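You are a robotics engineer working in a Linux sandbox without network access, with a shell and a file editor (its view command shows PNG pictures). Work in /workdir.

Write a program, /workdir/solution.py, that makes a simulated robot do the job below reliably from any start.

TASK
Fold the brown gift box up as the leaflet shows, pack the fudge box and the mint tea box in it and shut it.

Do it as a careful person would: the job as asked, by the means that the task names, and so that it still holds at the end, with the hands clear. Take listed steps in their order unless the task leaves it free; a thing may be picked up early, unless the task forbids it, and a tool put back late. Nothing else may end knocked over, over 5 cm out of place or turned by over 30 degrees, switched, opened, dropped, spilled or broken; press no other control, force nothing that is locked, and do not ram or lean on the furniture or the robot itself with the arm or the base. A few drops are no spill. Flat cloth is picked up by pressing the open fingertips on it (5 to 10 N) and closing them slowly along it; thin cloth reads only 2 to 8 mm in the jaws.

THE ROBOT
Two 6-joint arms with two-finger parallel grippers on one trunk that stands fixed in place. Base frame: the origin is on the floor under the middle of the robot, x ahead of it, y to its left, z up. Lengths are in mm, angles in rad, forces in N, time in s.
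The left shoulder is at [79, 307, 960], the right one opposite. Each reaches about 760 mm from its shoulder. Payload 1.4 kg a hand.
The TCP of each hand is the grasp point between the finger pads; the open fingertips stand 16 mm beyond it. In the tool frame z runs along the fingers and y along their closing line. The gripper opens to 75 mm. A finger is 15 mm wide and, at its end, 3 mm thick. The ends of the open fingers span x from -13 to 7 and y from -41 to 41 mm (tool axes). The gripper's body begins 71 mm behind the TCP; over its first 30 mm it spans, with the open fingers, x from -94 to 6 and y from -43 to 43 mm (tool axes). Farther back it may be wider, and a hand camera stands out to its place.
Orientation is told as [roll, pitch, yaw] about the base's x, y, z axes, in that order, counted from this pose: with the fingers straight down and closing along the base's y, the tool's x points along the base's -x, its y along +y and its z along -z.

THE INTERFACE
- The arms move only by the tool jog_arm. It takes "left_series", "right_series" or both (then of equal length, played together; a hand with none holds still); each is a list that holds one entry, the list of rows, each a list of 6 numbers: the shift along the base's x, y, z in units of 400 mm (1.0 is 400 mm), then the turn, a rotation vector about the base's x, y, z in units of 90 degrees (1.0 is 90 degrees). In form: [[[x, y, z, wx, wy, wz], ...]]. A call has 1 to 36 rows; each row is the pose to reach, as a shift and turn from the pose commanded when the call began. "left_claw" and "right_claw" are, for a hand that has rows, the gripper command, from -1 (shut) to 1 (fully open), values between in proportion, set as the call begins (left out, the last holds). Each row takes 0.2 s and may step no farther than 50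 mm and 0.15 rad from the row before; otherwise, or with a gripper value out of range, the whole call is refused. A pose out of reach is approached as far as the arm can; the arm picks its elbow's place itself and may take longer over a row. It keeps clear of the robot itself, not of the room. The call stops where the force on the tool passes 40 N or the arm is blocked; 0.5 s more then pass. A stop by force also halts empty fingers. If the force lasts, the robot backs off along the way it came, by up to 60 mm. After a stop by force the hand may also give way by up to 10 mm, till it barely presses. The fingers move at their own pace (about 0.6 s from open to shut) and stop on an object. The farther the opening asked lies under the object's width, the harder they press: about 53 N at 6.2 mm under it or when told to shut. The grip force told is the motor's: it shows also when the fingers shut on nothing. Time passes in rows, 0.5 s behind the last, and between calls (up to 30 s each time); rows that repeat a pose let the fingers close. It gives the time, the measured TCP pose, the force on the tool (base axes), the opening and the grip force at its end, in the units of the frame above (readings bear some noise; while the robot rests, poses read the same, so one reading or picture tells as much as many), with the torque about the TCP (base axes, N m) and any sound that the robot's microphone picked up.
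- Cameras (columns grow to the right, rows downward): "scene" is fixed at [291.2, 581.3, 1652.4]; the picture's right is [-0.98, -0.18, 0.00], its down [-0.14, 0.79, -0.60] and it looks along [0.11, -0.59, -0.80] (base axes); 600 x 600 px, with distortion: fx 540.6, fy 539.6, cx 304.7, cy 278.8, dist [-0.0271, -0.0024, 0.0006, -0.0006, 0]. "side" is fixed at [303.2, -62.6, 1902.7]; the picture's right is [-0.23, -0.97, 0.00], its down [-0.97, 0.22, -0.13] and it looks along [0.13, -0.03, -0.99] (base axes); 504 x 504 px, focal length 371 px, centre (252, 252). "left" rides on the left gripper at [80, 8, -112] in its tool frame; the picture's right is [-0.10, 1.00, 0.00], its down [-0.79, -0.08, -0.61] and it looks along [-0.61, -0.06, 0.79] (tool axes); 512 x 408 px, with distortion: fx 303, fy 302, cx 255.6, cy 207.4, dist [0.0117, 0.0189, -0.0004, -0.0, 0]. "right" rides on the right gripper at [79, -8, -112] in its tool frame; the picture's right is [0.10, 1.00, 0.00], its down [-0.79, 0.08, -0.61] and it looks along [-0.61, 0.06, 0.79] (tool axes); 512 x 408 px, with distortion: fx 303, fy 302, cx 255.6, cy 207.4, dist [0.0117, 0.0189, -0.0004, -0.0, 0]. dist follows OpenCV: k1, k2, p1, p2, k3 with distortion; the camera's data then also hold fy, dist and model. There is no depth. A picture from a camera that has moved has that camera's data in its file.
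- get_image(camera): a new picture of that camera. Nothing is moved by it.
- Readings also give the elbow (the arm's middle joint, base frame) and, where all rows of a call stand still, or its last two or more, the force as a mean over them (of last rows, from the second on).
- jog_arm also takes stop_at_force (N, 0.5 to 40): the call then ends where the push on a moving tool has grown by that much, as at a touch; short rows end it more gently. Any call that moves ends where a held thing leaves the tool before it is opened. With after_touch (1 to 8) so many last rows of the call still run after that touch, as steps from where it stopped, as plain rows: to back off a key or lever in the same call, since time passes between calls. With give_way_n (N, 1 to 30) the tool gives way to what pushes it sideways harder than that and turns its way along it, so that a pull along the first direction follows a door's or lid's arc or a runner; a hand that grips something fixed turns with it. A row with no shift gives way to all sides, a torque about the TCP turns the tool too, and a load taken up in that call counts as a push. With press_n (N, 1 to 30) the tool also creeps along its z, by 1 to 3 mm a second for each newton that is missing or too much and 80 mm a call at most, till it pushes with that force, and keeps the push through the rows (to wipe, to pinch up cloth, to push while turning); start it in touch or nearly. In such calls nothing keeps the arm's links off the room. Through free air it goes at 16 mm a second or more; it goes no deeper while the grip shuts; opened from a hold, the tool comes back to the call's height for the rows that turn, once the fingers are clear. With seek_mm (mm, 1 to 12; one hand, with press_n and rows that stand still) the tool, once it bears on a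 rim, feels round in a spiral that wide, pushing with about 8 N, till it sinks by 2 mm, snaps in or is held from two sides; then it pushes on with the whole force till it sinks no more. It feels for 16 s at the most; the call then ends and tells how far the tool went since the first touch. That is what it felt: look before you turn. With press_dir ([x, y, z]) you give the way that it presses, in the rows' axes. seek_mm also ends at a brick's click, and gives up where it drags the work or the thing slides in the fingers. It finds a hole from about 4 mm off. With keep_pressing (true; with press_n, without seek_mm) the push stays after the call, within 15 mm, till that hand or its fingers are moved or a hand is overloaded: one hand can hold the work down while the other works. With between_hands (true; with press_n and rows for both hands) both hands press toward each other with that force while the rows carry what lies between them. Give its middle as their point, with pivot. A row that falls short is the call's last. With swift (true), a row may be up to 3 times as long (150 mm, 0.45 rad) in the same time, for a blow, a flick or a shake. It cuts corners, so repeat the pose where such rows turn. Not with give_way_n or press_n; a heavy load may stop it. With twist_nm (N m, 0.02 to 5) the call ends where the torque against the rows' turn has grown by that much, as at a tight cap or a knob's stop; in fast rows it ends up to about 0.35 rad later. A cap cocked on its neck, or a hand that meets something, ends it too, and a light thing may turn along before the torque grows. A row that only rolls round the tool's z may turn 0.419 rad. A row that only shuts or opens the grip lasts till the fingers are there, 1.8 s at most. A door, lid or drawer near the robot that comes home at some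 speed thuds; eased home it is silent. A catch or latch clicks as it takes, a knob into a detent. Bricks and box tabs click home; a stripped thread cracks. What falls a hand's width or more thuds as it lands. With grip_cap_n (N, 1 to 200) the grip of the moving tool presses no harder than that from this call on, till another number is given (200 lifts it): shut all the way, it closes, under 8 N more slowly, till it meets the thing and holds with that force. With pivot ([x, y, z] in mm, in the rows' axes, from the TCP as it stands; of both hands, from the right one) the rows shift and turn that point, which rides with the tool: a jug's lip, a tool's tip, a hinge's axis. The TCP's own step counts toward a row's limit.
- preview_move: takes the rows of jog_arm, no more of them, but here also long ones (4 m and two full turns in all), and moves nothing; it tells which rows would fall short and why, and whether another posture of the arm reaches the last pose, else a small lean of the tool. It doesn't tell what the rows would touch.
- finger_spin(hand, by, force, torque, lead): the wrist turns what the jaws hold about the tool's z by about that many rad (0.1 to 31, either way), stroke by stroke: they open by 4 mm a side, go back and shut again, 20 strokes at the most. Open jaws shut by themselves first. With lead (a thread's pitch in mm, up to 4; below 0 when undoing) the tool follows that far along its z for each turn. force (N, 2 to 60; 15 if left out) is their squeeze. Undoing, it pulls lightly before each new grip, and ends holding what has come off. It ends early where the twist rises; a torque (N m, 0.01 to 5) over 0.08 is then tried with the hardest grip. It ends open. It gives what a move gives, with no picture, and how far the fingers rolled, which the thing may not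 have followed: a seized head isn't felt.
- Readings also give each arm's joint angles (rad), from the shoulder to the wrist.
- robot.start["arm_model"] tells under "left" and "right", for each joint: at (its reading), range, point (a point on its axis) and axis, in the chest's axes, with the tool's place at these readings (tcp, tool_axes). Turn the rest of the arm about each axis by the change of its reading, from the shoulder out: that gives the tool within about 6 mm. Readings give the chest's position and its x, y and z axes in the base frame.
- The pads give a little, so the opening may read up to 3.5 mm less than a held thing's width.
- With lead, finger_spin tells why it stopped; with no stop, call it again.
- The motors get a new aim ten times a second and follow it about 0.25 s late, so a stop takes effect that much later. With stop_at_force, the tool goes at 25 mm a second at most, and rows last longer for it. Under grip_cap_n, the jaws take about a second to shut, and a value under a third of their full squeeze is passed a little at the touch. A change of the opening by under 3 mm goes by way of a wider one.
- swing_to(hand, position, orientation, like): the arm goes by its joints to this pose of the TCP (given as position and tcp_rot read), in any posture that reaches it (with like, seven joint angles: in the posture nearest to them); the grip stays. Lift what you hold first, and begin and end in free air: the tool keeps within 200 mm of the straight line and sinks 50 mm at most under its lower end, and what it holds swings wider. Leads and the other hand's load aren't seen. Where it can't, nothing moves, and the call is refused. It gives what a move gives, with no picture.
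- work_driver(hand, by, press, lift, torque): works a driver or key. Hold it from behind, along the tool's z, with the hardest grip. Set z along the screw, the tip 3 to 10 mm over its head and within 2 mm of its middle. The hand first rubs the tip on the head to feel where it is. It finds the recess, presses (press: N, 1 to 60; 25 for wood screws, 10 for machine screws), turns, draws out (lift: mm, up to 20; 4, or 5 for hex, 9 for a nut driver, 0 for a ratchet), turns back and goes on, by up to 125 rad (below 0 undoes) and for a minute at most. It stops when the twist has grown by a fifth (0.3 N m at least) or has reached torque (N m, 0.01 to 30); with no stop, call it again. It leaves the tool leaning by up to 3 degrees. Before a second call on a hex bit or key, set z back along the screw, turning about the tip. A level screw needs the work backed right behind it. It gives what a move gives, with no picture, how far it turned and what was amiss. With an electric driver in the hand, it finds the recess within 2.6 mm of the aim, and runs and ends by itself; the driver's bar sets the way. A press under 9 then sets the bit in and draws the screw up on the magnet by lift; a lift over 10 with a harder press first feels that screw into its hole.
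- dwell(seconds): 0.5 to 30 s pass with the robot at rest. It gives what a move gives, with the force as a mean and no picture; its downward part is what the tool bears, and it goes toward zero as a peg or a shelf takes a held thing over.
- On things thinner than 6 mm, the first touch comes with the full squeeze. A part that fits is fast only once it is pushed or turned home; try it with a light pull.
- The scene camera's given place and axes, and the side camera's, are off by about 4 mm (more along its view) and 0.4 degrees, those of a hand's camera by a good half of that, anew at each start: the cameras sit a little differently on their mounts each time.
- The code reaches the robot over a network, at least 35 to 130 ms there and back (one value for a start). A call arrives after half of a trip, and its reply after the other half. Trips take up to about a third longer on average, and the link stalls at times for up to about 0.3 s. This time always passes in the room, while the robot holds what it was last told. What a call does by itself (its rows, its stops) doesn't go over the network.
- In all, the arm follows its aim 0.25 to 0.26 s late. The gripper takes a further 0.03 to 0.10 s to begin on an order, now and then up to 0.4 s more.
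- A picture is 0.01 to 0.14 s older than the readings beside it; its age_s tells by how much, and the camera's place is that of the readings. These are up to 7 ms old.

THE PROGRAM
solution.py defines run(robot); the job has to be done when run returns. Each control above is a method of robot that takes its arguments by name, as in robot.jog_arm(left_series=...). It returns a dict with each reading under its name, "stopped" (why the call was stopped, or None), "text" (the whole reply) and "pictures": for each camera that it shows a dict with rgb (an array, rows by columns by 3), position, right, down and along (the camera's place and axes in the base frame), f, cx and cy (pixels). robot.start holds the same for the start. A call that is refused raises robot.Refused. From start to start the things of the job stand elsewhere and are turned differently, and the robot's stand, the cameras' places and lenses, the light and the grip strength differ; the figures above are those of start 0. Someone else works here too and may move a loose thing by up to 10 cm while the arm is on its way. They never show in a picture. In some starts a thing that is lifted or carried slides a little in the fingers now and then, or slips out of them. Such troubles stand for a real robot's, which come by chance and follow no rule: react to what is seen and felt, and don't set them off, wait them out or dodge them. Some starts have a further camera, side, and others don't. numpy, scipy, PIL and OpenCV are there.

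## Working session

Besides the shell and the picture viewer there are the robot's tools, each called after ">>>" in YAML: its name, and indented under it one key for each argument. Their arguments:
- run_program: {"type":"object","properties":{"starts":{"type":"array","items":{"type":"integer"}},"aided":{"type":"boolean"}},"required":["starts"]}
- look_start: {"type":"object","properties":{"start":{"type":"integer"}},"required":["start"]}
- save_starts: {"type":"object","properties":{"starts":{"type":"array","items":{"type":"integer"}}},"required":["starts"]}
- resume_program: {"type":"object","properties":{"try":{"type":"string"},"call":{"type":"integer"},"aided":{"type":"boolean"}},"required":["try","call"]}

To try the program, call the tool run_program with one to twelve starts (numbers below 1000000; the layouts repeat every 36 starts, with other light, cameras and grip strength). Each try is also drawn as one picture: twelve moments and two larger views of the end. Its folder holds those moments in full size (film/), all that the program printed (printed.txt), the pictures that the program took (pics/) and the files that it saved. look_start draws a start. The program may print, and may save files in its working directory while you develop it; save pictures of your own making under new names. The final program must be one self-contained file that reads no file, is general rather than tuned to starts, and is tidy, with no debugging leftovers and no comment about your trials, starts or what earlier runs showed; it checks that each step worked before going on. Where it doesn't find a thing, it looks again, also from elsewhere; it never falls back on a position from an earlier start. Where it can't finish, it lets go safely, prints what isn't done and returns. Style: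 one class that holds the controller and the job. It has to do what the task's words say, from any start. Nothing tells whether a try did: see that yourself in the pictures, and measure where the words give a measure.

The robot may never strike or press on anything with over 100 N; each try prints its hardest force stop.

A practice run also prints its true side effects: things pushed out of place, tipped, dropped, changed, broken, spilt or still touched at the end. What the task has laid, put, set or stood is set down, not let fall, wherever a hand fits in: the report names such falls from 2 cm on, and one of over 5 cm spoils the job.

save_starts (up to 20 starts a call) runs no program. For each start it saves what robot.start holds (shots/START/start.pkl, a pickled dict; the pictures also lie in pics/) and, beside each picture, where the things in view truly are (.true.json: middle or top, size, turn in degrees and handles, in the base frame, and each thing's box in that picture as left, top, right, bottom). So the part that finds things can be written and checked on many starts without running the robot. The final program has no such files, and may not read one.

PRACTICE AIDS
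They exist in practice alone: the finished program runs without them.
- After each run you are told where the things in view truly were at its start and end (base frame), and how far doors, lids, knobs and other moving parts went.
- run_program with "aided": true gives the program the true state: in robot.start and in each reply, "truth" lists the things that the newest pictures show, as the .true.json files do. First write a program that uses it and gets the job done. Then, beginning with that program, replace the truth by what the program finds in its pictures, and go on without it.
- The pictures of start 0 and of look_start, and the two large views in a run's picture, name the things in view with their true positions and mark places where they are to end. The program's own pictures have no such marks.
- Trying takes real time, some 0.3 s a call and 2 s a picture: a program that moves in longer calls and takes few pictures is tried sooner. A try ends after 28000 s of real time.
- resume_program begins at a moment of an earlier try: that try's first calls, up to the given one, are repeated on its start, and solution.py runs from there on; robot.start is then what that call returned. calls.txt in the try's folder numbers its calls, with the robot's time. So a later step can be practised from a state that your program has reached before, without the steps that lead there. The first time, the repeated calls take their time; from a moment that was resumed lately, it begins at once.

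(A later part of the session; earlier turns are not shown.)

View /workdir/v/m.png

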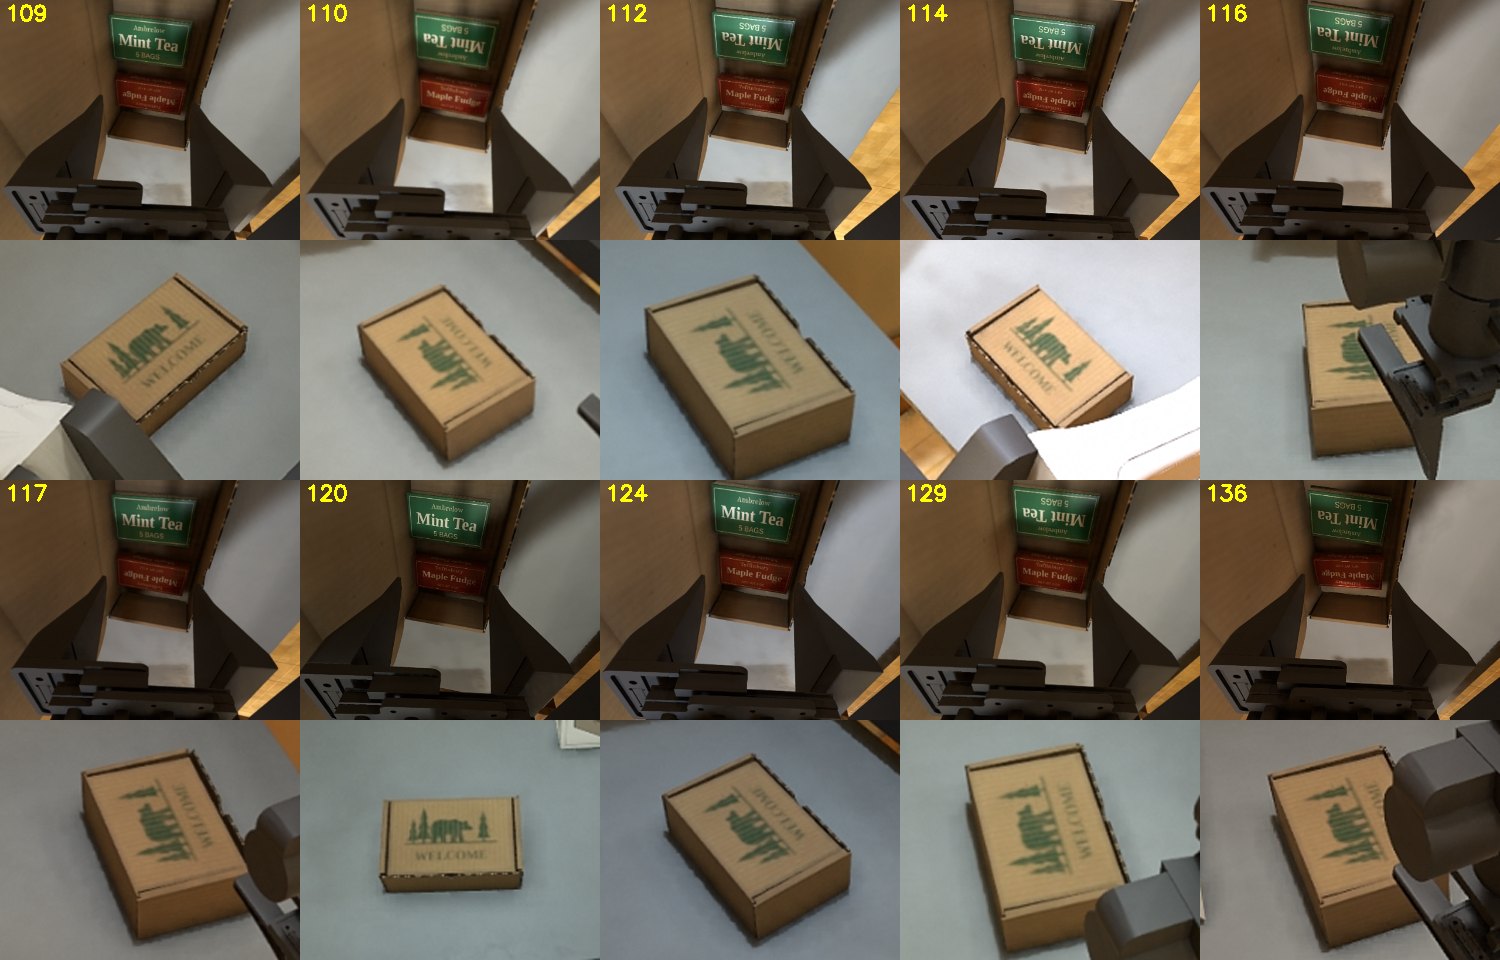

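>>> run_program:
  starts: [108,111,113,115,118,119,121,122,123,125,126,127]

```text
start 108: the program ran to its end; ended at 830 s after 576 calls; force stops 1, the hardest at 40 N; side effects: none; picture: runs/100_start108/film.png
truly, at the start (base frame, mm): brown gift box middle [412.0, -100.0, 741.0], turned -86.0 degrees; fudge box middle [576.0, 158.0, 750.0], turned 102.0 degrees; brown gift box inside top [416.0, -99.0, 743.0], turned -86.0 degrees; mint tea box middle [464.0, -472.0, 750.0], turned 11.0 degrees; brown gift box left inner wall middle [398.0, 107.0, 741.0], turned to 0.0 degrees (shut 90.0, open 0.0); brown gift box right inner wall middle [426.0, -306.0, 741.0], turned to 0.0 degrees (shut 90.0, open 0.0); brown gift box left wall top middle [400.0, 72.0, 741.0], turned to 0.0 degrees (shut 90.0, open 0.0); brown gift box right wall top middle [423.0, -271.0, 741.0], turned to 0.0 degrees (shut 90.0, open 0.0); brown gift box right front ear middle [325.0, -234.0, 741.0], turned to -0.0 degrees (shut 90.0, open 0.0); brown gift box left front ear middle [308.0, 22.0, 741.0], turned to -0.0 degrees (shut 90.0, open 0.0); brown gift box left outer wall middle [403.0, 36.0, 741.0], turned to 0.0 degrees (shut 90.0, open 0.0); brown gift box right outer wall middle [421.0, -235.0, 741.0], turned to 0.0 degrees (shut 90.0, open 0.0)
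truly, at the end (base frame, mm): brown gift box middle [402.0, -9.0, 741.0], turned -91.0 degrees; brown gift box right wall top middle [400.0, -109.0, 807.0], turned to 80.1 degrees (shut 90.0, open 0.0); brown gift box left wall top middle [403.0, 91.0, 807.0], turned to 79.9 degrees (shut 90.0, open 0.0); brown gift box right outer wall middle [400.0, -112.0, 774.0], turned to 89.7 degrees (shut 90.0, open 0.0); brown gift box right front ear middle [362.0, -108.0, 775.0], turned to 89.6 degrees (shut 90.0, open 0.0); brown gift box right inner wall middle [401.0, -105.0, 776.0], turned to 99.1 degrees (shut 90.0, open 0.0); brown gift box right lid wing middle [401.0, -99.0, 780.0], turned to 95.1 degrees (shut 90.0, open 0.0); brown gift box left outer wall middle [403.0, 95.0, 774.0], turned to 89.7 degrees (shut 90.0, open 0.0); brown gift box left front ear middle [365.0, 92.0, 775.0], turned to 89.6 degrees (shut 90.0, open 0.0); brown gift box left inner wall middle [403.0, 88.0, 776.0], turned to 99.4 degrees (shut 90.0, open 0.0); brown gift box left lid wing middle [403.0, 81.0, 780.0], turned to 94.9 degrees (shut 90.0, open 0.0); brown gift box lid middle [402.0, -9.0, 804.0], turned to 90.9 degrees (shut 90.0, open 0.0); box leaflet middle [739.0, -442.0, 873.0], turned -107.0 degrees; brown gift box tuck flap middle [340.0, -8.0, 773.0], turned to 88.5 degrees (shut 90.0, open 0.0); brown gift box front wall middle [335.0, -8.0, 774.0], turned to 84.3 degrees (shut 90.0, open 0.0); brown gift box back wall middle [465.0, -10.0, 774.0], turned to 91.2 degrees (shut 90.0, open 0.0)
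truly, parts that move: brown gift box left inner wall turns from 90 (shut) to 0 (open) degrees: 0 at the start, 0 to 131.6 on the way, 99.4 at the end; brown gift box right inner wall turns from 90 (shut) to 0 (open) degrees: 0 at the start, 0 to 130.4 on the way, 99.1 at the end; brown gift box left wall top turns from 90 (shut) to 0 (open) degrees: 0 at the start, -1.4 to 81.6 on the way, 79.9 at the end; brown gift box right wall top turns from 90 (shut) to 0 (open) degrees: 0 at the start, -0.2 to 82.2 on the way, 80.1 at the end; brown gift box right front ear turns from 90 (shut) to 0 (open) degrees: -0 at the start, -23.6 to 158.6 on the way, 89.6 at the end; brown gift box left front ear turns from 90 (shut) to 0 (open) degrees: -0 at the start, -23.6 to 165.3 on the way, 89.6 at the end; brown gift box left outer wall turns from 90 (shut) to 0 (open) degrees: 0 at the start, -0.1 to 90.5 on the way, 89.7 at the end; brown gift box right outer wall turns from 90 (shut) to 0 (open) degrees: 0 at the start, -0.2 to 90.7 on the way, 89.7 at the end
The gift box is packed and shut.

start 111: the program ran to its end; ended at 855 s after 570 calls; force stops 0; side effects: none; picture: runs/100_start111/film.png
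truly, at the start (base frame, mm): brown gift box middle [298.0, 146.0, 741.0], turned -105.0 degrees; fudge box middle [479.0, 410.0, 750.0], turned -79.0 degrees; brown gift box inside top [302.0, 145.0, 743.0], turned -105.0 degrees; mint tea box middle [450.0, -286.0, 750.0], turned 29.0 degrees; brown gift box left front ear middle [240.0, 295.0, 741.0], turned to -0.0 degrees (shut 90.0, open 0.0); brown gift box left inner wall middle [352.0, 346.0, 741.0], turned to 0.0 degrees (shut 90.0, open 0.0); brown gift box left wall top middle [343.0, 312.0, 741.0], turned to 0.0 degrees (shut 90.0, open 0.0); brown gift box left outer wall middle [334.0, 277.0, 741.0], turned to 0.0 degrees (shut 90.0, open 0.0); brown gift box right inner wall middle [244.0, -54.0, 741.0], turned to 0.0 degrees (shut 90.0, open 0.0); brown gift box front wall middle [205.0, 171.0, 741.0], turned to 0.0 degrees (shut 90.0, open 0.0); brown gift box left back ear middle [424.0, 245.0, 741.0], turned to 0.0 degrees (shut 90.0, open 0.0); box leaflet middle [673.0, -223.0, 873.0], turned -90.0 degrees; brown gift box right wall top middle [253.0, -20.0, 741.0], turned to 0.0 degrees (shut 90.0, open 0.0); brown gift box right back ear middle [356.0, -3.0, 741.0], turned to 0.0 degrees (shut 90.0, open 0.0)
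truly, at the end (base frame, mm): brown gift box middle [417.0, -2.0, 741.0], turned -95.0 degrees; brown gift box right wall top middle [408.0, -102.0, 807.0], turned to 88.7 degrees (shut 90.0, open 0.0); brown gift box left wall top middle [425.0, 98.0, 807.0], turned to 80.7 degrees (shut 90.0, open 0.0); brown gift box right outer wall middle [408.0, -105.0, 774.0], turned to 89.6 degrees (shut 90.0, open 0.0); brown gift box right inner wall middle [408.0, -98.0, 775.0], turned to 90.7 degrees (shut 90.0, open 0.0); brown gift box right lid wing middle [409.0, -91.0, 780.0], turned to 96.5 degrees (shut 90.0, open 0.0); brown gift box left outer wall middle [426.0, 101.0, 774.0], turned to 89.6 degrees (shut 90.0, open 0.0); brown gift box left inner wall middle [425.0, 94.0, 776.0], turned to 98.6 degrees (shut 90.0, open 0.0); brown gift box left lid wing middle [424.0, 87.0, 780.0], turned to 97.0 degrees (shut 90.0, open 0.0); box leaflet middle [673.0, -223.0, 873.0], turned -90.0 degrees; brown gift box lid middle [417.0, -2.0, 804.0], turned to 90.9 degrees (shut 90.0, open 0.0); brown gift box back wall middle [480.0, -8.0, 774.0], turned to 91.2 degrees (shut 90.0, open 0.0); brown gift box tuck flap middle [355.0, 3.0, 773.0], turned to 88.6 degrees (shut 90.0, open 0.0); brown gift box front wall middle [351.0, 4.0, 774.0], turned to 87.3 degrees (shut 90.0, open 0.0)
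truly, parts that move: brown gift box left front ear turns from 90 (shut) to 0 (open) degrees: -0 at the start, -26.8 to 162.3 on the way, 89.6 at the end; brown gift box left inner wall turns from 90 (shut) to 0 (open) degrees: 0 at the start, 0 to 129.3 on the way, 98.6 at the end; brown gift box left wall top turns from 90 (shut) to 0 (open) degrees: 0 at the start, -0.3 to 82.1 on the way, 80.7 at the end; brown gift box left outer wall turns from 90 (shut) to 0 (open) degrees: 0 at the start, -0.1 to 90.5 on the way, 89.6 at the end; brown gift box right inner wall turns from 90 (shut) to 0 (open) degrees: 0 at the start, 0 to 136.4 on the way, 90.7 at the end; brown gift box front wall turns from 90 (shut) to 0 (open) degrees: 0 at the start, 0 to 146.1 on the way, 87.3 at the end; brown gift box left back ear turns from 90 (shut) to 0 (open) degrees: 0 at the start, -16.7 to 145.4 on the way, 89.5 at the end; brown gift box right wall top turns from 90 (shut) to 0 (open) degrees: 0 at the start, -0.2 to 91.2 on the way, 88.7 at the end
The gift box is packed and shut.

start 113: the program ran to its end; ended at 918 s after 628 calls; force stops 2, the hardest at 40 N; side effects: none; picture: runs/100_start113/film.png
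truly, at the start (base frame, mm): brown gift box middle [458.0, -34.0, 741.0], turned -117.0 degrees; fudge box middle [693.0, 220.0, 750.0], turned -70.0 degrees; brown gift box inside top [462.0, -36.0, 743.0], turned -117.0 degrees; mint tea box middle [481.0, -359.0, 750.0], turned -134.0 degrees; brown gift box right wall top middle [381.0, -187.0, 741.0], turned to 0.0 degrees (shut 90.0, open 0.0); brown gift box right inner wall middle [365.0, -219.0, 741.0], turned to 0.0 degrees (shut 90.0, open 0.0); brown gift box right outer wall middle [397.0, -155.0, 741.0], turned to 0.0 degrees (shut 90.0, open 0.0); brown gift box right front ear middle [315.0, -106.0, 741.0], turned to -0.0 degrees (shut 90.0, open 0.0); brown gift box right back ear middle [485.0, -192.0, 741.0], turned to 0.0 degrees (shut 90.0, open 0.0); brown gift box front wall middle [372.0, 9.0, 741.0], turned to 0.0 degrees (shut 90.0, open 0.0); brown gift box right lid wing middle [578.0, -225.0, 741.0], turned to 0.0 degrees (shut 90.0, open 0.0); brown gift box back wall middle [545.0, -78.0, 741.0], turned to -0.0 degrees (shut 90.0, open 0.0); brown gift box lid middle [629.0, -120.0, 741.0], turned to -0.0 degrees (shut 90.0, open 0.0); brown gift box left outer wall middle [520.0, 87.0, 741.0], turned to 0.0 degrees (shut 90.0, open 0.0); brown gift box left front ear middle [431.0, 124.0, 741.0], turned to -0.0 degrees (shut 90.0, open 0.0); brown gift box left back ear middle [601.0, 38.0, 741.0], turned to 0.0 degrees (shut 90.0, open 0.0)
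truly, at the end (base frame, mm): brown gift box middle [411.0, 2.0, 741.0], turned -90.0 degrees; brown gift box left wall top middle [410.0, 102.0, 807.0], turned to 79.4 degrees (shut 90.0, open 0.0); brown gift box right wall top middle [411.0, -99.0, 807.0], turned to 78.2 degrees (shut 90.0, open 0.0); brown gift box left outer wall middle [410.0, 105.0, 774.0], turned to 89.7 degrees (shut 90.0, open 0.0); brown gift box right outer wall middle [412.0, -102.0, 774.0], turned to 89.7 degrees (shut 90.0, open 0.0); brown gift box left inner wall middle [410.0, 98.0, 776.0], turned to 99.8 degrees (shut 90.0, open 0.0); brown gift box right inner wall middle [411.0, -95.0, 776.0], turned to 101.1 degrees (shut 90.0, open 0.0); brown gift box left lid wing middle [410.0, 91.0, 780.0], turned to 95.4 degrees (shut 90.0, open 0.0); brown gift box lid middle [411.0, 2.0, 804.0], turned to 90.9 degrees (shut 90.0, open 0.0); brown gift box front wall middle [345.0, 1.0, 774.0], turned to 87.2 degrees (shut 90.0, open 0.0); brown gift box tuck flap middle [349.0, 1.0, 773.0], turned to 88.6 degrees (shut 90.0, open 0.0); brown gift box back wall middle [474.0, 2.0, 774.0], turned to 91.2 degrees (shut 90.0, open 0.0)
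truly, parts that move: brown gift box right wall top turns from 90 (shut) to 0 (open) degrees: 0 at the start, -0.9 to 80.3 on the way, 78.2 at the end; brown gift box right inner wall turns from 90 (shut) to 0 (open) degrees: 0 at the start, 0 to 132.7 on the way, 101.1 at the end; brown gift box right outer wall turns from 90 (shut) to 0 (open) degrees: 0 at the start, -0.1 to 90.7 on the way, 89.7 at the end; brown gift box right front ear turns from 90 (shut) to 0 (open) degrees: -0 at the start, -27.9 to 160.1 on the way, 89.6 at the end; brown gift box right back ear turns from 90 (shut) to 0 (open) degrees: 0 at the start, -19.8 to 149.1 on the way, 89.6 at the end; brown gift box front wall turns from 90 (shut) to 0 (open) degrees: 0 at the start, 0 to 146.5 on the way, 87.2 at the end; brown gift box right lid wing turns from 90 (shut) to 0 (open) degrees: 0 at the start, 0 to 163.1 on the way, 95.4 at the end; brown gift box back wall turns from 90 (shut) to 0 (open) degrees: -0 at the start, -0.7 to 144.7 on the way, 91.2 at the end
The gift box is packed and shut.

start 115: the program ran to its end; ended at 806 s after 557 calls; force stops 0; side effects: none; picture: runs/100_start115/film.png
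truly, at the start (base frame, mm): brown gift box middle [376.0, 72.0, 741.0], turned -70.0 degrees; fudge box middle [448.0, 363.0, 750.0], turned 154.0 degrees; brown gift box inside top [380.0, 73.0, 743.0], turned -70.0 degrees; mint tea box middle [463.0, -243.0, 750.0], turned 102.0 degrees; brown gift box left inner wall middle [305.0, 266.0, 741.0], turned to 0.0 degrees (shut 90.0, open 0.0); brown gift box left wall top middle [317.0, 233.0, 741.0], turned to 0.0 degrees (shut 90.0, open 0.0); brown gift box right inner wall middle [447.0, -123.0, 741.0], turned to 0.0 degrees (shut 90.0, open 0.0); brown gift box right front ear middle [331.0, -82.0, 741.0], turned to -0.0 degrees (shut 90.0, open 0.0); brown gift box left back ear middle [421.0, 225.0, 741.0], turned to 0.0 degrees (shut 90.0, open 0.0); brown gift box left outer wall middle [329.0, 200.0, 741.0], turned to 0.0 degrees (shut 90.0, open 0.0); brown gift box right wall top middle [435.0, -90.0, 741.0], turned to 0.0 degrees (shut 90.0, open 0.0)
truly, at the end (base frame, mm): brown gift box middle [397.0, -1.0, 741.0], turned -94.0 degrees; brown gift box right wall top middle [390.0, -100.0, 807.0], turned to 78.9 degrees (shut 90.0, open 0.0); brown gift box left wall top middle [405.0, 99.0, 807.0], turned to 78.4 degrees (shut 90.0, open 0.0); brown gift box right outer wall middle [389.0, -104.0, 774.0], turned to 89.7 degrees (shut 90.0, open 0.0); brown gift box left outer wall middle [405.0, 103.0, 774.0], turned to 89.7 degrees (shut 90.0, open 0.0); brown gift box right inner wall middle [390.0, -97.0, 776.0], turned to 100.3 degrees (shut 90.0, open 0.0); brown gift box right lid wing middle [390.0, -91.0, 780.0], turned to 93.5 degrees (shut 90.0, open 0.0); brown gift box left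 inner wall middle [405.0, 96.0, 776.0], turned to 100.8 degrees (shut 90.0, open 0.0); brown gift box lid middle [398.0, -1.0, 804.0], turned to 90.9 degrees (shut 90.0, open 0.0); brown gift box front wall middle [333.0, 4.0, 774.0], turned to 88.2 degrees (shut 90.0, open 0.0); box leaflet middle [746.0, -290.0, 873.0], turned -99.0 degrees; brown gift box tuck flap middle [336.0, 4.0, 773.0], turned to 88.7 degrees (shut 90.0, open 0.0); brown gift box back wall middle [460.0, -5.0, 774.0], turned to 91.2 degrees (shut 90.0, open 0.0)
truly, parts that move: brown gift box left inner wall turns from 90 (shut) to 0 (open) degrees: 0 at the start, 0 to 133.2 on the way, 100.8 at the end; brown gift box left wall top turns from 90 (shut) to 0 (open) degrees: 0 at the start, -1.2 to 80.2 on the way, 78.4 at the end; brown gift box right inner wall turns from 90 (shut) to 0 (open) degrees: 0 at the start, 0 to 132.2 on the way, 100.3 at the end; brown gift box right front ear turns from 90 (shut) to 0 (open) degrees: -0 at the start, -23.2 to 160.9 on the way, 89.6 at the end; brown gift box left back ear turns from 90 (shut) to 0 (open) degrees: 0 at the start, -16 to 146.3 on the way, 89.6 at the end; brown gift box left outer wall turns from 90 (shut) to 0 (open) degrees: 0 at the start, -0.1 to 90.5 on the way, 89.7 at the end; brown gift box right wall top turns from 90 (shut) to 0 (open) degrees: 0 at the start, -1 to 80.7 on the way, 78.9 at the end; brown gift box left lid wing turns from 90 (shut) to 0 (open) degrees: 0 at the start, 0 to 161.6 on the way, 94.5 at the end
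The gift box is packed and shut.

start 118: the program ran to its end; ended at 846 s after 582 calls; force stops 1, the hardest at 40 N; side effects: none; picture: runs/100_start118/film.png
truly, at the start (base frame, mm): brown gift box middle [263.0, 18.0, 741.0], turned -106.0 degrees; fudge box middle [330.0, 394.0, 750.0], turned 41.0 degrees; brown gift box inside top [267.0, 17.0, 743.0], turned -106.0 degrees; mint tea box middle [400.0, -264.0, 750.0], turned -23.0 degrees; brown gift box left inner wall middle [322.0, 217.0, 741.0], turned to 0.0 degrees (shut 90.0, open 0.0); brown gift box left wall top middle [312.0, 183.0, 741.0], turned to 0.0 degrees (shut 90.0, open 0.0); brown gift box left outer wall middle [301.0, 149.0, 741.0], turned to 0.0 degrees (shut 90.0, open 0.0); brown gift box left back ear middle [391.0, 115.0, 741.0], turned to 0.0 degrees (shut 90.0, open 0.0); brown gift box left front ear middle [208.0, 169.0, 741.0], turned to -0.0 degrees (shut 90.0, open 0.0); brown gift box right outer wall middle [225.0, -112.0, 741.0], turned to 0.0 degrees (shut 90.0, open 0.0); brown gift box right wall top middle [215.0, -147.0, 741.0], turned to 0.0 degrees (shut 90.0, open 0.0); brown gift box right back ear middle [318.0, -132.0, 741.0], turned to 0.0 degrees (shut 90.0, open 0.0); brown gift box right inner wall middle [205.0, -180.0, 741.0], turned to 0.0 degrees (shut 90.0, open 0.0); brown gift box left lid wing middle [481.0, 75.0, 741.0], turned to 0.0 degrees (shut 90.0, open 0.0); brown gift box right front ear middle [135.0, -78.0, 741.0], turned to -0.0 degrees (shut 90.0, open 0.0); brown gift box back wall middle [356.0, -9.0, 741.0], turned to -0.0 degrees (shut 90.0, open 0.0)
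truly, at the end (base frame, mm): brown gift box middle [419.0, -11.0, 741.0], turned -93.0 degrees; brown gift box right wall top middle [414.0, -111.0, 807.0], turned to 79.6 degrees (shut 90.0, open 0.0); brown gift box left wall top middle [425.0, 89.0, 807.0], turned to 79.5 degrees (shut 90.0, open 0.0); brown gift box right outer wall middle [414.0, -114.0, 774.0], turned to 89.7 degrees (shut 90.0, open 0.0); brown gift box left outer wall middle [425.0, 92.0, 774.0], turned to 89.7 degrees (shut 90.0, open 0.0); brown gift box right front ear middle [377.0, -109.0, 774.0], turned to 89.6 degrees (shut 90.0, open 0.0); brown gift box right inner wall middle [414.0, -107.0, 776.0], turned to 99.7 degrees (shut 90.0, open 0.0); box leaflet middle [672.0, -313.0, 873.0], turned -86.0 degrees; brown gift box right lid wing middle [415.0, -101.0, 780.0], turned to 94.2 degrees (shut 90.0, open 0.0); brown gift box left inner wall middle [425.0, 85.0, 776.0], turned to 99.7 degrees (shut 90.0, open 0.0); brown gift box lid middle [420.0, -11.0, 804.0], turned to 90.9 degrees (shut 90.0, open 0.0); brown gift box front wall middle [354.0, -7.0, 774.0], turned to 87.5 degrees (shut 90.0, open 0.0); brown gift box tuck flap middle [358.0, -7.0, 773.0], turned to 88.6 degrees (shut 90.0, open 0.0); brown gift box back wall middle [483.0, -14.0, 774.0], turned to 91.2 degrees (shut 90.0, open 0.0)
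truly, parts that move: brown gift box left inner wall turns from 90 (shut) to 0 (open) degrees: 0 at the start, 0 to 129.4 on the way, 99.7 at the end; brown gift box left wall top turns from 90 (shut) to 0 (open) degrees: 0 at the start, -0.8 to 81 on the way, 79.5 at the end; brown gift box left outer wall turns from 90 (shut) to 0 (open) degrees: 0 at the start, -0.2 to 90.5 on the way, 89.7 at the end; brown gift box left back ear turns from 90 (shut) to 0 (open) degrees: 0 at the start, -15.8 to 148.3 on the way, 89.6 at the end; brown gift box left front ear turns from 90 (shut) to 0 (open) degrees: -0 at the start, -25.1 to 159.5 on the way, 89.6 at the end; brown gift box right outer wall turns from 90 (shut) to 0 (open) degrees: 0 at the start, -0.1 to 90.5 on the way, 89.7 at the end; brown gift box right wall top turns from 90 (shut) to 0 (open) degrees: 0 at the start, -1.2 to 81.1 on the way, 79.6 at the end; brown gift box right back ear turns from 90 (shut) to 0 (open) degrees: 0 at the start, -19.9 to 152.5 on the way, 89.6 at the end
The gift box is packed and shut.

start 119: the program ran to its end; ended at 865 s after 588 calls; force stops 0; side effects: none; picture: runs/100_start119/film.png
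truly, at the start (base frame, mm): brown gift box middle [383.0, 59.0, 741.0], turned -99.0 degrees; fudge box middle [417.0, 340.0, 750.0], turned -6.0 degrees; brown gift box inside top [387.0, 59.0, 743.0], turned -99.0 degrees; mint tea box middle [465.0, -266.0, 750.0], turned -53.0 degrees; brown gift box left front ear middle [310.0, 202.0, 741.0], turned to -0.0 degrees (shut 90.0, open 0.0); brown gift box front wall middle [288.0, 75.0, 741.0], turned to 0.0 degrees (shut 90.0, open 0.0); brown gift box left outer wall middle [405.0, 194.0, 741.0], turned to 0.0 degrees (shut 90.0, open 0.0); brown gift box left wall top middle [411.0, 229.0, 741.0], turned to 0.0 degrees (shut 90.0, open 0.0); brown gift box left inner wall middle [416.0, 264.0, 741.0], turned to 0.0 degrees (shut 90.0, open 0.0); brown gift box left back ear middle [498.0, 171.0, 741.0], turned to 0.0 degrees (shut 90.0, open 0.0); brown gift box right front ear middle [269.0, -52.0, 741.0], turned to -0.0 degrees (shut 90.0, open 0.0); brown gift box back wall middle [479.0, 44.0, 741.0], turned to -0.0 degrees (shut 90.0, open 0.0); brown gift box right outer wall middle [362.0, -75.0, 741.0], turned to 0.0 degrees (shut 90.0, open 0.0); brown gift box right wall top middle [356.0, -110.0, 741.0], turned to 0.0 degrees (shut 90.0, open 0.0); brown gift box right back ear middle [457.0, -83.0, 741.0], turned to 0.0 degrees (shut 90.0, open 0.0); brown gift box left lid wing middle [592.0, 143.0, 741.0], turned to 0.0 degrees (shut 90.0, open 0.0)
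truly, at the end (base frame, mm): brown gift box middle [415.0, 0.0, 741.0], turned -88.0 degrees; brown gift box left wall top middle [412.0, 100.0, 806.0], turned to 93.1 degrees (shut 90.0, open 0.0); brown gift box right wall top middle [418.0, -100.0, 807.0], turned to 78.4 degrees (shut 90.0, open 0.0); brown gift box left outer wall middle [412.0, 104.0, 774.0], turned to 89.6 degrees (shut 90.0, open 0.0); brown gift box left front ear middle [374.0, 99.0, 775.0], turned to 89.6 degrees (shut 90.0, open 0.0); brown gift box right front ear middle [380.0, -101.0, 775.0], turned to 89.6 degrees (shut 90.0, open 0.0); brown gift box right outer wall middle [418.0, -103.0, 774.0], turned to 89.7 degrees (shut 90.0, open 0.0); brown gift box left inner wall middle [412.0, 97.0, 774.0], turned to 86.3 degrees (shut 90.0, open 0.0); brown gift box left lid wing middle [412.0, 90.0, 780.0], turned to 95.2 degrees (shut 90.0, open 0.0); brown gift box right inner wall middle [418.0, -96.0, 776.0], turned to 100.8 degrees (shut 90.0, open 0.0); box leaflet middle [727.0, -302.0, 873.0], turned -99.0 degrees; brown gift box lid middle [415.0, 0.0, 804.0], turned to 90.9 degrees (shut 90.0, open 0.0); brown gift box tuck flap middle [353.0, -2.0, 773.0], turned to 88.6 degrees (shut 90.0, open 0.0); brown gift box front wall middle [348.0, -2.0, 774.0], turned to 85.9 degrees (shut 90.0, open 0.0); brown gift box back wall middle [478.0, 2.0, 774.0], turned to 91.2 degrees (shut 90.0, open 0.0)
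truly, parts that move: brown gift box left front ear turns from 90 (shut) to 0 (open) degrees: -0 at the start, -25 to 163.1 on the way, 89.6 at the end; brown gift box front wall turns from 90 (shut) to 0 (open) degrees: 0 at the start, 0 to 145.5 on the way, 85.9 at the end; brown gift box left outer wall turns from 90 (shut) to 0 (open) degrees: 0 at the start, -0.1 to 90.5 on the way, 89.6 at the end; brown gift box left wall top turns from 90 (shut) to 0 (open) degrees: 0 at the start, -0.4 to 94.8 on the way, 93.1 at the end; brown gift box left inner wall turns from 90 (shut) to 0 (open) degrees: 0 at the start, 0 to 132 on the way, 86.3 at the end; brown gift box left back ear turns from 90 (shut) to 0 (open) degrees: 0 at the start, -16.3 to 143.8 on the way, 89.5 at the end; brown gift box right front ear turns from 90 (shut) to 0 (open) degrees: -0 at the start, -25 to 167 on the way, 89.6 at the end; brown gift box back wall turns from 90 (shut) to 0 (open) degrees: -0 at the start, -0.1 to 144.8 on the way, 91.2 at the end
The gift box is packed and shut.

start 121: the program ran to its end; ended at 868 s after 582 calls; force stops 1, the hardest at 40 N; side effects: none; picture: runs/100_start121/film.png
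truly, at the start (base frame, mm): brown gift box middle [350.0, 22.0, 741.0], turned -85.0 degrees; fudge box middle [472.0, 282.0, 750.0], turned -110.0 degrees; brown gift box inside top [354.0, 22.0, 743.0], turned -85.0 degrees; mint tea box middle [417.0, -381.0, 750.0], turned 118.0 degrees; brown gift box right wall top middle [365.0, -149.0, 741.0], turned to 0.0 degrees (shut 90.0, open 0.0); brown gift box right inner wall middle [369.0, -184.0, 741.0], turned to 0.0 degrees (shut 90.0, open 0.0); brown gift box right outer wall middle [362.0, -113.0, 741.0], turned to 0.0 degrees (shut 90.0, open 0.0); brown gift box right front ear middle [267.0, -115.0, 741.0], turned to -0.0 degrees (shut 90.0, open 0.0); brown gift box right back ear middle [456.0, -97.0, 741.0], turned to 0.0 degrees (shut 90.0, open 0.0); brown gift box front wall middle [254.0, 13.0, 741.0], turned to 0.0 degrees (shut 90.0, open 0.0); brown gift box right lid wing middle [552.0, -76.0, 741.0], turned to 0.0 degrees (shut 90.0, open 0.0); brown gift box back wall middle [446.0, 31.0, 741.0], turned to -0.0 degrees (shut 90.0, open 0.0); brown gift box lid middle [540.0, 40.0, 741.0], turned to -0.0 degrees (shut 90.0, open 0.0); brown gift box left inner wall middle [331.0, 228.0, 741.0], turned to 0.0 degrees (shut 90.0, open 0.0); brown gift box left outer wall middle [337.0, 157.0, 741.0], turned to 0.0 degrees (shut 90.0, open 0.0); brown gift box left wall top middle [334.0, 193.0, 741.0], turned to 0.0 degrees (shut 90.0, open 0.0)
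truly, at the end (base frame, mm): brown gift box middle [402.0, -6.0, 741.0], turned -92.0 degrees; brown gift box right wall top middle [399.0, -106.0, 807.0], turned to 79.0 degrees (shut 90.0, open 0.0); brown gift box left wall top middle [405.0, 94.0, 807.0], turned to 78.8 degrees (shut 90.0, open 0.0); brown gift box right outer wall middle [399.0, -110.0, 774.0], turned to 89.7 degrees (shut 90.0, open 0.0); brown gift box right front ear middle [362.0, -105.0, 774.0], turned to 89.6 degrees (shut 90.0, open 0.0); brown gift box left outer wall middle [405.0, 97.0, 774.0], turned to 89.7 degrees (shut 90.0, open 0.0); brown gift box right inner wall middle [399.0, -103.0, 776.0], turned to 100.3 degrees (shut 90.0, open 0.0); brown gift box left inner wall middle [405.0, 90.0, 776.0], turned to 100.4 degrees (shut 90.0, open 0.0); brown gift box lid middle [402.0, -6.0, 804.0], turned to 90.9 degrees (shut 90.0, open 0.0); box leaflet middle [744.0, -356.0, 873.0], turned -87.0 degrees; brown gift box tuck flap middle [341.0, -5.0, 773.0], turned to 88.6 degrees (shut 90.0, open 0.0); brown gift box front wall middle [336.0, -4.0, 774.0], turned to 86.6 degrees (shut 90.0, open 0.0); brown gift box back wall middle [466.0, -8.0, 774.0], turned to 91.2 degrees (shut 90.0, open 0.0)
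truly, parts that move: brown gift box right wall top turns from 90 (shut) to 0 (open) degrees: 0 at the start, -1.1 to 80.9 on the way, 79 at the end; brown gift box right inner wall turns from 90 (shut) to 0 (open) degrees: 0 at the start, 0 to 132 on the way, 100.3 at the end; brown gift box right outer wall turns from 90 (shut) to 0 (open) degrees: 0 at the start, -0.1 to 90.9 on the way, 89.7 at the end; brown gift box right front ear turns from 90 (shut) to 0 (open) degrees: -0 at the start, -27.9 to 162.3 on the way, 89.6 at the end; brown gift box right back ear turns from 90 (shut) to 0 (open) degrees: 0 at the start, -8.5 to 149.1 on the way, 89.6 at the end; brown gift box front wall turns from 90 (shut) to 0 (open) degrees: 0 at the start, 0 to 147.1 on the way, 86.6 at the end; brown gift box right lid wing turns from 90 (shut) to 0 (open) degrees: 0 at the start, 0 to 159.8 on the way, 93.4 at the end; brown gift box back wall turns from 90 (shut) to 0 (open) degrees: -0 at the start, -0.1 to 145.1 on the way, 91.2 at the end
The gift box is packed and shut.

start 122: the program ran to its end; ended at 867 s after 559 calls; force stops 0; side effects: none; picture: runs/100_start122/film.png
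truly, at the start (base frame, mm): brown gift box middle [305.0, -44.0, 741.0], turned -75.0 degrees; fudge box middle [209.0, 333.0, 750.0], turned -4.0 degrees; brown gift box inside top [309.0, -43.0, 743.0], turned -75.0 degrees; mint tea box middle [247.0, -374.0, 750.0], turned 145.0 degrees; brown gift box left outer wall middle [268.0, 87.0, 741.0], turned to 0.0 degrees (shut 90.0, open 0.0); brown gift box left wall top middle [259.0, 122.0, 741.0], turned to 0.0 degrees (shut 90.0, open 0.0); brown gift box left front ear middle [179.0, 55.0, 741.0], turned to -0.0 degrees (shut 90.0, open 0.0); brown gift box left inner wall middle [249.0, 156.0, 741.0], turned to 0.0 degrees (shut 90.0, open 0.0); brown gift box right outer wall middle [341.0, -175.0, 741.0], turned to 0.0 degrees (shut 90.0, open 0.0); brown gift box left back ear middle [362.0, 105.0, 741.0], turned to 0.0 degrees (shut 90.0, open 0.0); brown gift box right front ear middle [247.0, -193.0, 741.0], turned to -0.0 degrees (shut 90.0, open 0.0); brown gift box right wall top middle [351.0, -210.0, 741.0], turned to 0.0 degrees (shut 90.0, open 0.0); brown gift box front wall middle [212.0, -70.0, 741.0], turned to 0.0 degrees (shut 90.0, open 0.0); brown gift box right inner wall middle [360.0, -244.0, 741.0], turned to 0.0 degrees (shut 90.0, open 0.0); brown gift box right back ear middle [431.0, -143.0, 741.0], turned to 0.0 degrees (shut 90.0, open 0.0); brown gift box back wall middle [398.0, -18.0, 741.0], turned to -0.0 degrees (shut 90.0, open 0.0)
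truly, at the end (base frame, mm): brown gift box middle [416.0, -3.0, 741.0], turned -90.0 degrees; box leaflet middle [633.0, -362.0, 873.0], turned -97.0 degrees; brown gift box right wall top middle [417.0, -103.0, 807.0], turned to 78.3 degrees (shut 90.0, open 0.0); brown gift box left wall top middle [416.0, 97.0, 807.0], turned to 78.6 degrees (shut 90.0, open 0.0); brown gift box right outer wall middle [417.0, -107.0, 774.0], turned to 89.7 degrees (shut 90.0, open 0.0); brown gift box right front ear middle [378.0, -103.0, 776.0], turned to 89.6 degrees (shut 90.0, open 0.0); brown gift box left front ear middle [378.0, 97.0, 776.0], turned to 89.6 degrees (shut 90.0, open 0.0); brown gift box left outer wall middle [416.0, 100.0, 774.0], turned to 89.7 degrees (shut 90.0, open 0.0); brown gift box right inner wall middle [417.0, -99.0, 776.0], turned to 100.9 degrees (shut 90.0, open 0.0); brown gift box left inner wall middle [416.0, 93.0, 776.0], turned to 100.7 degrees (shut 90.0, open 0.0); brown gift box right lid wing middle [417.0, -93.0, 780.0], turned to 94.6 degrees (shut 90.0, open 0.0); brown gift box lid middle [417.0, -3.0, 804.0], turned to 90.9 degrees (shut 90.0, open 0.0); brown gift box tuck flap middle [355.0, -3.0, 773.0], turned to 88.5 degrees (shut 90.0, open 0.0); brown gift box front wall middle [349.0, -3.0, 774.0], turned to 84.1 degrees (shut 90.0, open 0.0); brown gift box back wall middle [480.0, -3.0, 774.0], turned to 91.2 degrees (shut 90.0, open 0.0)
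truly, parts that move: brown gift box left outer wall turns from 90 (shut) to 0 (open) degrees: 0 at the start, -0.2 to 90.5 on the way, 89.7 at the end; brown gift box left wall top turns from 90 (shut) to 0 (open) degrees: 0 at the start, 0 to 80.5 on the way, 78.6 at the end; brown gift box left front ear turns from 90 (shut) to 0 (open) degrees: -0 at the start, -24.7 to 164.5 on the way, 89.6 at the end; brown gift box left inner wall turns from 90 (shut) to 0 (open) degrees: 0 at the start, 0 to 132.3 on the way, 100.7 at the end; brown gift box right outer wall turns from 90 (shut) to 0 (open) degrees: 0 at the start, -0.2 to 90.9 on the way, 89.7 at the end; brown gift box left back ear turns from 90 (shut) to 0 (open) degrees: 0 at the start, -16.4 to 142.4 on the way, 89.6 at the end; brown gift box right front ear turns from 90 (shut) to 0 (open) degrees: -0 at the start, -24.7 to 166.8 on the way, 89.6 at the end; brown gift box right wall top turns from 90 (shut) to 0 (open) degrees: 0 at the start, -0.3 to 80.4 on the way, 78.3 at the end
The gift box is packed and shut.

start 123: the program ran to its end; ended at 196 s after 163 calls; force stops 0; side effects: none; picture: runs/100_start123/film.png
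truly, at the start (base frame, mm): brown gift box middle [342.0, 152.0, 741.0], turned -98.0 degrees; fudge box middle [334.0, 500.0, 750.0], turned -122.0 degrees; brown gift box inside top [346.0, 151.0, 743.0], turned -98.0 degrees; mint tea box middle [452.0, -168.0, 750.0], turned 114.0 degrees; brown gift box left front ear middle [267.0, 293.0, 741.0], turned to -0.0 degrees (shut 90.0, open 0.0); brown gift box left outer wall middle [362.0, 287.0, 741.0], turned to 0.0 degrees (shut 90.0, open 0.0); brown gift box left wall top middle [367.0, 322.0, 741.0], turned to 0.0 degrees (shut 90.0, open 0.0); brown gift box front wall middle [247.0, 166.0, 741.0], turned to 0.0 degrees (shut 90.0, open 0.0); brown gift box left inner wall middle [372.0, 357.0, 741.0], turned to 0.0 degrees (shut 90.0, open 0.0); brown gift box right wall top middle [317.0, -18.0, 741.0], turned to 0.0 degrees (shut 90.0, open 0.0); brown gift box right outer wall middle [322.0, 17.0, 741.0], turned to 0.0 degrees (shut 90.0, open 0.0); brown gift box right inner wall middle [312.0, -53.0, 741.0], turned to 0.0 degrees (shut 90.0, open 0.0); brown gift box right front ear middle [229.0, 39.0, 741.0], turned to -0.0 degrees (shut 90.0, open 0.0); brown gift box left back ear middle [455.0, 265.0, 741.0], turned to 0.0 degrees (shut 90.0, open 0.0); brown gift box right back ear middle [417.0, 11.0, 741.0], turned to 0.0 degrees (shut 90.0, open 0.0); brown gift box back wall middle [438.0, 138.0, 741.0], turned to -0.0 degrees (shut 90.0, open 0.0)
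truly, at the end (base frame, mm): brown gift box middle [349.0, 52.0, 742.0], turned -68.0 degrees; fudge box middle [334.0, 500.0, 750.0], turned -122.0 degrees; brown gift box inside top [353.0, 53.0, 743.0], turned -68.0 degrees; mint tea box middle [461.0, -415.0, 750.0], turned -179.0 degrees; brown gift box right inner wall middle [427.0, -140.0, 742.0], turned to 0.1 degrees (shut 90.0, open 0.0); brown gift box left inner wall middle [271.0, 244.0, 742.0], turned to 0.3 degrees (shut 90.0, open 0.0); brown gift box left back ear middle [388.0, 207.0, 742.0], turned to 0.1 degrees (shut 90.0, open 0.0); brown gift box right wall top middle [414.0, -107.0, 742.0], turned to -0.1 degrees (shut 90.0, open 0.0); brown gift box left lid wing middle [483.0, 232.0, 742.0], turned to 0.0 degrees (shut 90.0, open 0.0); brown gift box right front ear middle [309.0, -103.0, 742.0], turned to 0.0 degrees (shut 90.0, open 0.0); brown gift box left wall top middle [284.0, 211.0, 742.0], turned to -0.3 degrees (shut 90.0, open 0.0); box leaflet middle [645.0, -244.0, 873.0], turned -98.0 degrees; brown gift box right outer wall middle [400.0, -74.0, 742.0], turned to -0.0 degrees (shut 90.0, open 0.0); brown gift box left outer wall middle [298.0, 178.0, 742.0], turned to 0.0 degrees (shut 90.0, open 0.0); brown gift box right back ear middle [486.0, -31.0, 742.0], turned to 0.0 degrees (shut 90.0, open 0.0); brown gift box left front ear middle [212.0, 135.0, 742.0], turned to 0.0 degrees (shut 90.0, open 0.0)
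truly, parts that move: brown gift box left front ear turns from 90 (shut) to 0 (open) degrees: -0 at the start, -0 to -0 on the way, 0 at the end; brown gift box left outer wall turns from 90 (shut) to 0 (open) degrees: 0 at the start, 0 to 0 on the way, 0 at the end; brown gift box left wall top turns from 90 (shut) to 0 (open) degrees: 0 at the start, -0.4 to 0 on the way, -0.3 at the end; brown gift box front wall turns from 90 (shut) to 0 (open) degrees: 0 at the start, 0 to 0 on the way, 0 at the end; brown gift box left inner wall turns from 90 (shut) to 0 (open) degrees: 0 at the start, 0 to 0.5 on the way, 0.3 at the end; brown gift box right wall top turns from 90 (shut) to 0 (open) degrees: 0 at the start, -0.2 to 0 on the way, -0.1 at the end; brown gift box right outer wall turns from 90 (shut) to 0 (open) degrees: 0 at the start, 0 to 0 on the way, -0 at the end; brown gift box right inner wall turns from 90 (shut) to 0 (open) degrees: 0 at the start, 0 to 0.2 on the way, 0.1 at the end
Trouble in the step "lay the blank in reach": the mint tea box is no longer where it was.
Trouble in the step "lay the blank in reach": the mint tea box is no longer where it was.
Trouble in the step "lay the blank in reach": the mint tea box is no longer where it was.
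Trouble in the step "lay the blank in reach": the mint tea box is no longer where it was.
Trouble in the step "lay the blank in reach": the mint tea box is no longer where it was.
Not done: lay the blank in reach, fold up the front wall, fold up the back wall, lift the left side, lift the right side, fold in the left ears, fold in the right ears, fold up the right side, lock the right side, fold up the left side, lock the left side, pack the fudge box, pack the mint tea box, fold in the left lid wing, fold in the right lid wing, tuck the flap in and shut the lid.

start 125: the program ran to its end; ended at 893 s after 616 calls; force stops 0; side effects: none; picture: runs/100_start125/film.png
truly, at the start (base frame, mm): brown gift box middle [312.0, -80.0, 741.0], turned -92.0 degrees; fudge box middle [323.0, 254.0, 750.0], turned 126.0 degrees; brown gift box inside top [316.0, -80.0, 743.0], turned -92.0 degrees; mint tea box middle [261.0, -462.0, 750.0], turned -34.0 degrees; brown gift box right inner wall middle [304.0, -287.0, 741.0], turned to 0.0 degrees (shut 90.0, open 0.0); brown gift box right wall top middle [305.0, -251.0, 741.0], turned to 0.0 degrees (shut 90.0, open 0.0); brown gift box left outer wall middle [317.0, 56.0, 741.0], turned to 0.0 degrees (shut 90.0, open 0.0); brown gift box left front ear middle [222.0, 53.0, 741.0], turned to -0.0 degrees (shut 90.0, open 0.0); brown gift box right outer wall middle [306.0, -216.0, 741.0], turned to 0.0 degrees (shut 90.0, open 0.0); brown gift box left wall top middle [319.0, 92.0, 741.0], turned to 0.0 degrees (shut 90.0, open 0.0); brown gift box right back ear middle [402.0, -212.0, 741.0], turned to 0.0 degrees (shut 90.0, open 0.0); brown gift box front wall middle [216.0, -76.0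, 741.0], turned to 0.0 degrees (shut 90.0, open 0.0); brown gift box left inner wall middle [320.0, 127.0, 741.0], turned to 0.0 degrees (shut 90.0, open 0.0); brown gift box right front ear middle [212.0, -205.0, 741.0], turned to -0.0 degrees (shut 90.0, open 0.0); brown gift box left back ear middle [412.0, 45.0, 741.0], turned to 0.0 degrees (shut 90.0, open 0.0); brown gift box back wall middle [408.0, -84.0, 741.0], turned to -0.0 degrees (shut 90.0, open 0.0)
truly, at the end (base frame, mm): brown gift box middle [407.0, 3.0, 741.0], turned -94.0 degrees; brown gift box left wall top middle [414.0, 103.0, 807.0], turned to 89.9 degrees (shut 90.0, open 0.0); brown gift box right wall top middle [399.0, -97.0, 807.0], turned to 78.6 degrees (shut 90.0, open 0.0); brown gift box left outer wall middle [414.0, 106.0, 774.0], turned to 89.6 degrees (shut 90.0, open 0.0); brown gift box right outer wall middle [399.0, -100.0, 774.0], turned to 89.7 degrees (shut 90.0, open 0.0); brown gift box left inner wall middle [414.0, 99.0, 775.0], turned to 89.5 degrees (shut 90.0, open 0.0); brown gift box right inner wall middle [400.0, -93.0, 776.0], turned to 100.7 degrees (shut 90.0, open 0.0); brown gift box left lid wing middle [413.0, 92.0, 780.0], turned to 96.9 degrees (shut 90.0, open 0.0); box leaflet middle [677.0, -448.0, 873.0], turned -99.0 degrees; brown gift box lid middle [407.0, 3.0, 804.0], turned to 90.9 degrees (shut 90.0, open 0.0); brown gift box front wall middle [342.0, 8.0, 774.0], turned to 89.2 degrees (shut 90.0, open 0.0); brown gift box back wall middle [470.0, -2.0, 774.0], turned to 91.2 degrees (shut 90.0, open 0.0)
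truly, parts that move: brown gift box right inner wall turns from 90 (shut) to 0 (open) degrees: 0 at the start, 0 to 131.8 on the way, 100.7 at the end; brown gift box right wall top turns from 90 (shut) to 0 (open) degrees: 0 at the start, -1.4 to 80.4 on the way, 78.6 at the end; brown gift box left outer wall turns from 90 (shut) to 0 (open) degrees: 0 at the start, -0.1 to 90.5 on the way, 89.6 at the end; brown gift box left front ear turns from 90 (shut) to 0 (open) degrees: -0 at the start, -28.9 to 165.2 on the way, 89.6 at the end; brown gift box right outer wall turns from 90 (shut) to 0 (open) degrees: 0 at the start, -0.1 to 90.8 on the way, 89.7 at the end; brown gift box left wall top turns from 90 (shut) to 0 (open) degrees: 0 at the start, -1.1 to 91.5 on the way, 89.9 at the end; brown gift box right back ear turns from 90 (shut) to 0 (open) degrees: 0 at the start, -20.3 to 147.6 on the way, 89.6 at the end; brown gift box front wall turns from 90 (shut) to 0 (open) degrees: 0 at the start, 0 to 147.3 on the way, 89.2 at the end
Trouble in the step "fold up the front wall": the arms stopped: out of reach.
The gift box is packed and shut.

start 126: the program ran to its end; ended at 901 s after 633 calls; force stops 1, the hardest at 40 N; side effects: none; picture: runs/100_start126/film.png
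truly, at the start (base frame, mm): brown gift box middle [426.0, -138.0, 741.0], turned -61.0 degrees; fudge box middle [584.0, 173.0, 750.0], turned -66.0 degrees; brown gift box inside top [429.0, -137.0, 743.0], turned -61.0 degrees; mint tea box middle [397.0, -504.0, 750.0], turned -136.0 degrees; brown gift box right front ear middle [404.0, -297.0, 741.0], turned to -0.0 degrees (shut 90.0, open 0.0); brown gift box front wall middle [341.0, -185.0, 741.0], turned to 0.0 degrees (shut 90.0, open 0.0); brown gift box right outer wall middle [491.0, -258.0, 741.0], turned to 0.0 degrees (shut 90.0, open 0.0); brown gift box right wall top middle [508.0, -289.0, 741.0], turned to 0.0 degrees (shut 90.0, open 0.0); brown gift box right inner wall middle [525.0, -320.0, 741.0], turned to 0.0 degrees (shut 90.0, open 0.0); brown gift box right back ear middle [571.0, -206.0, 741.0], turned to 0.0 degrees (shut 90.0, open 0.0); brown gift box left front ear middle [281.0, -71.0, 741.0], turned to -0.0 degrees (shut 90.0, open 0.0); brown gift box back wall middle [511.0, -92.0, 741.0], turned to -0.0 degrees (shut 90.0, open 0.0); brown gift box left outer wall middle [361.0, -19.0, 741.0], turned to 0.0 degrees (shut 90.0, open 0.0); box leaflet middle [704.0, -425.0, 873.0], turned -93.0 degrees; brown gift box left wall top middle [344.0, 12.0, 741.0], turned to 0.0 degrees (shut 90.0, open 0.0); brown gift box left inner wall middle [327.0, 43.0, 741.0], turned to 0.0 degrees (shut 90.0, open 0.0)
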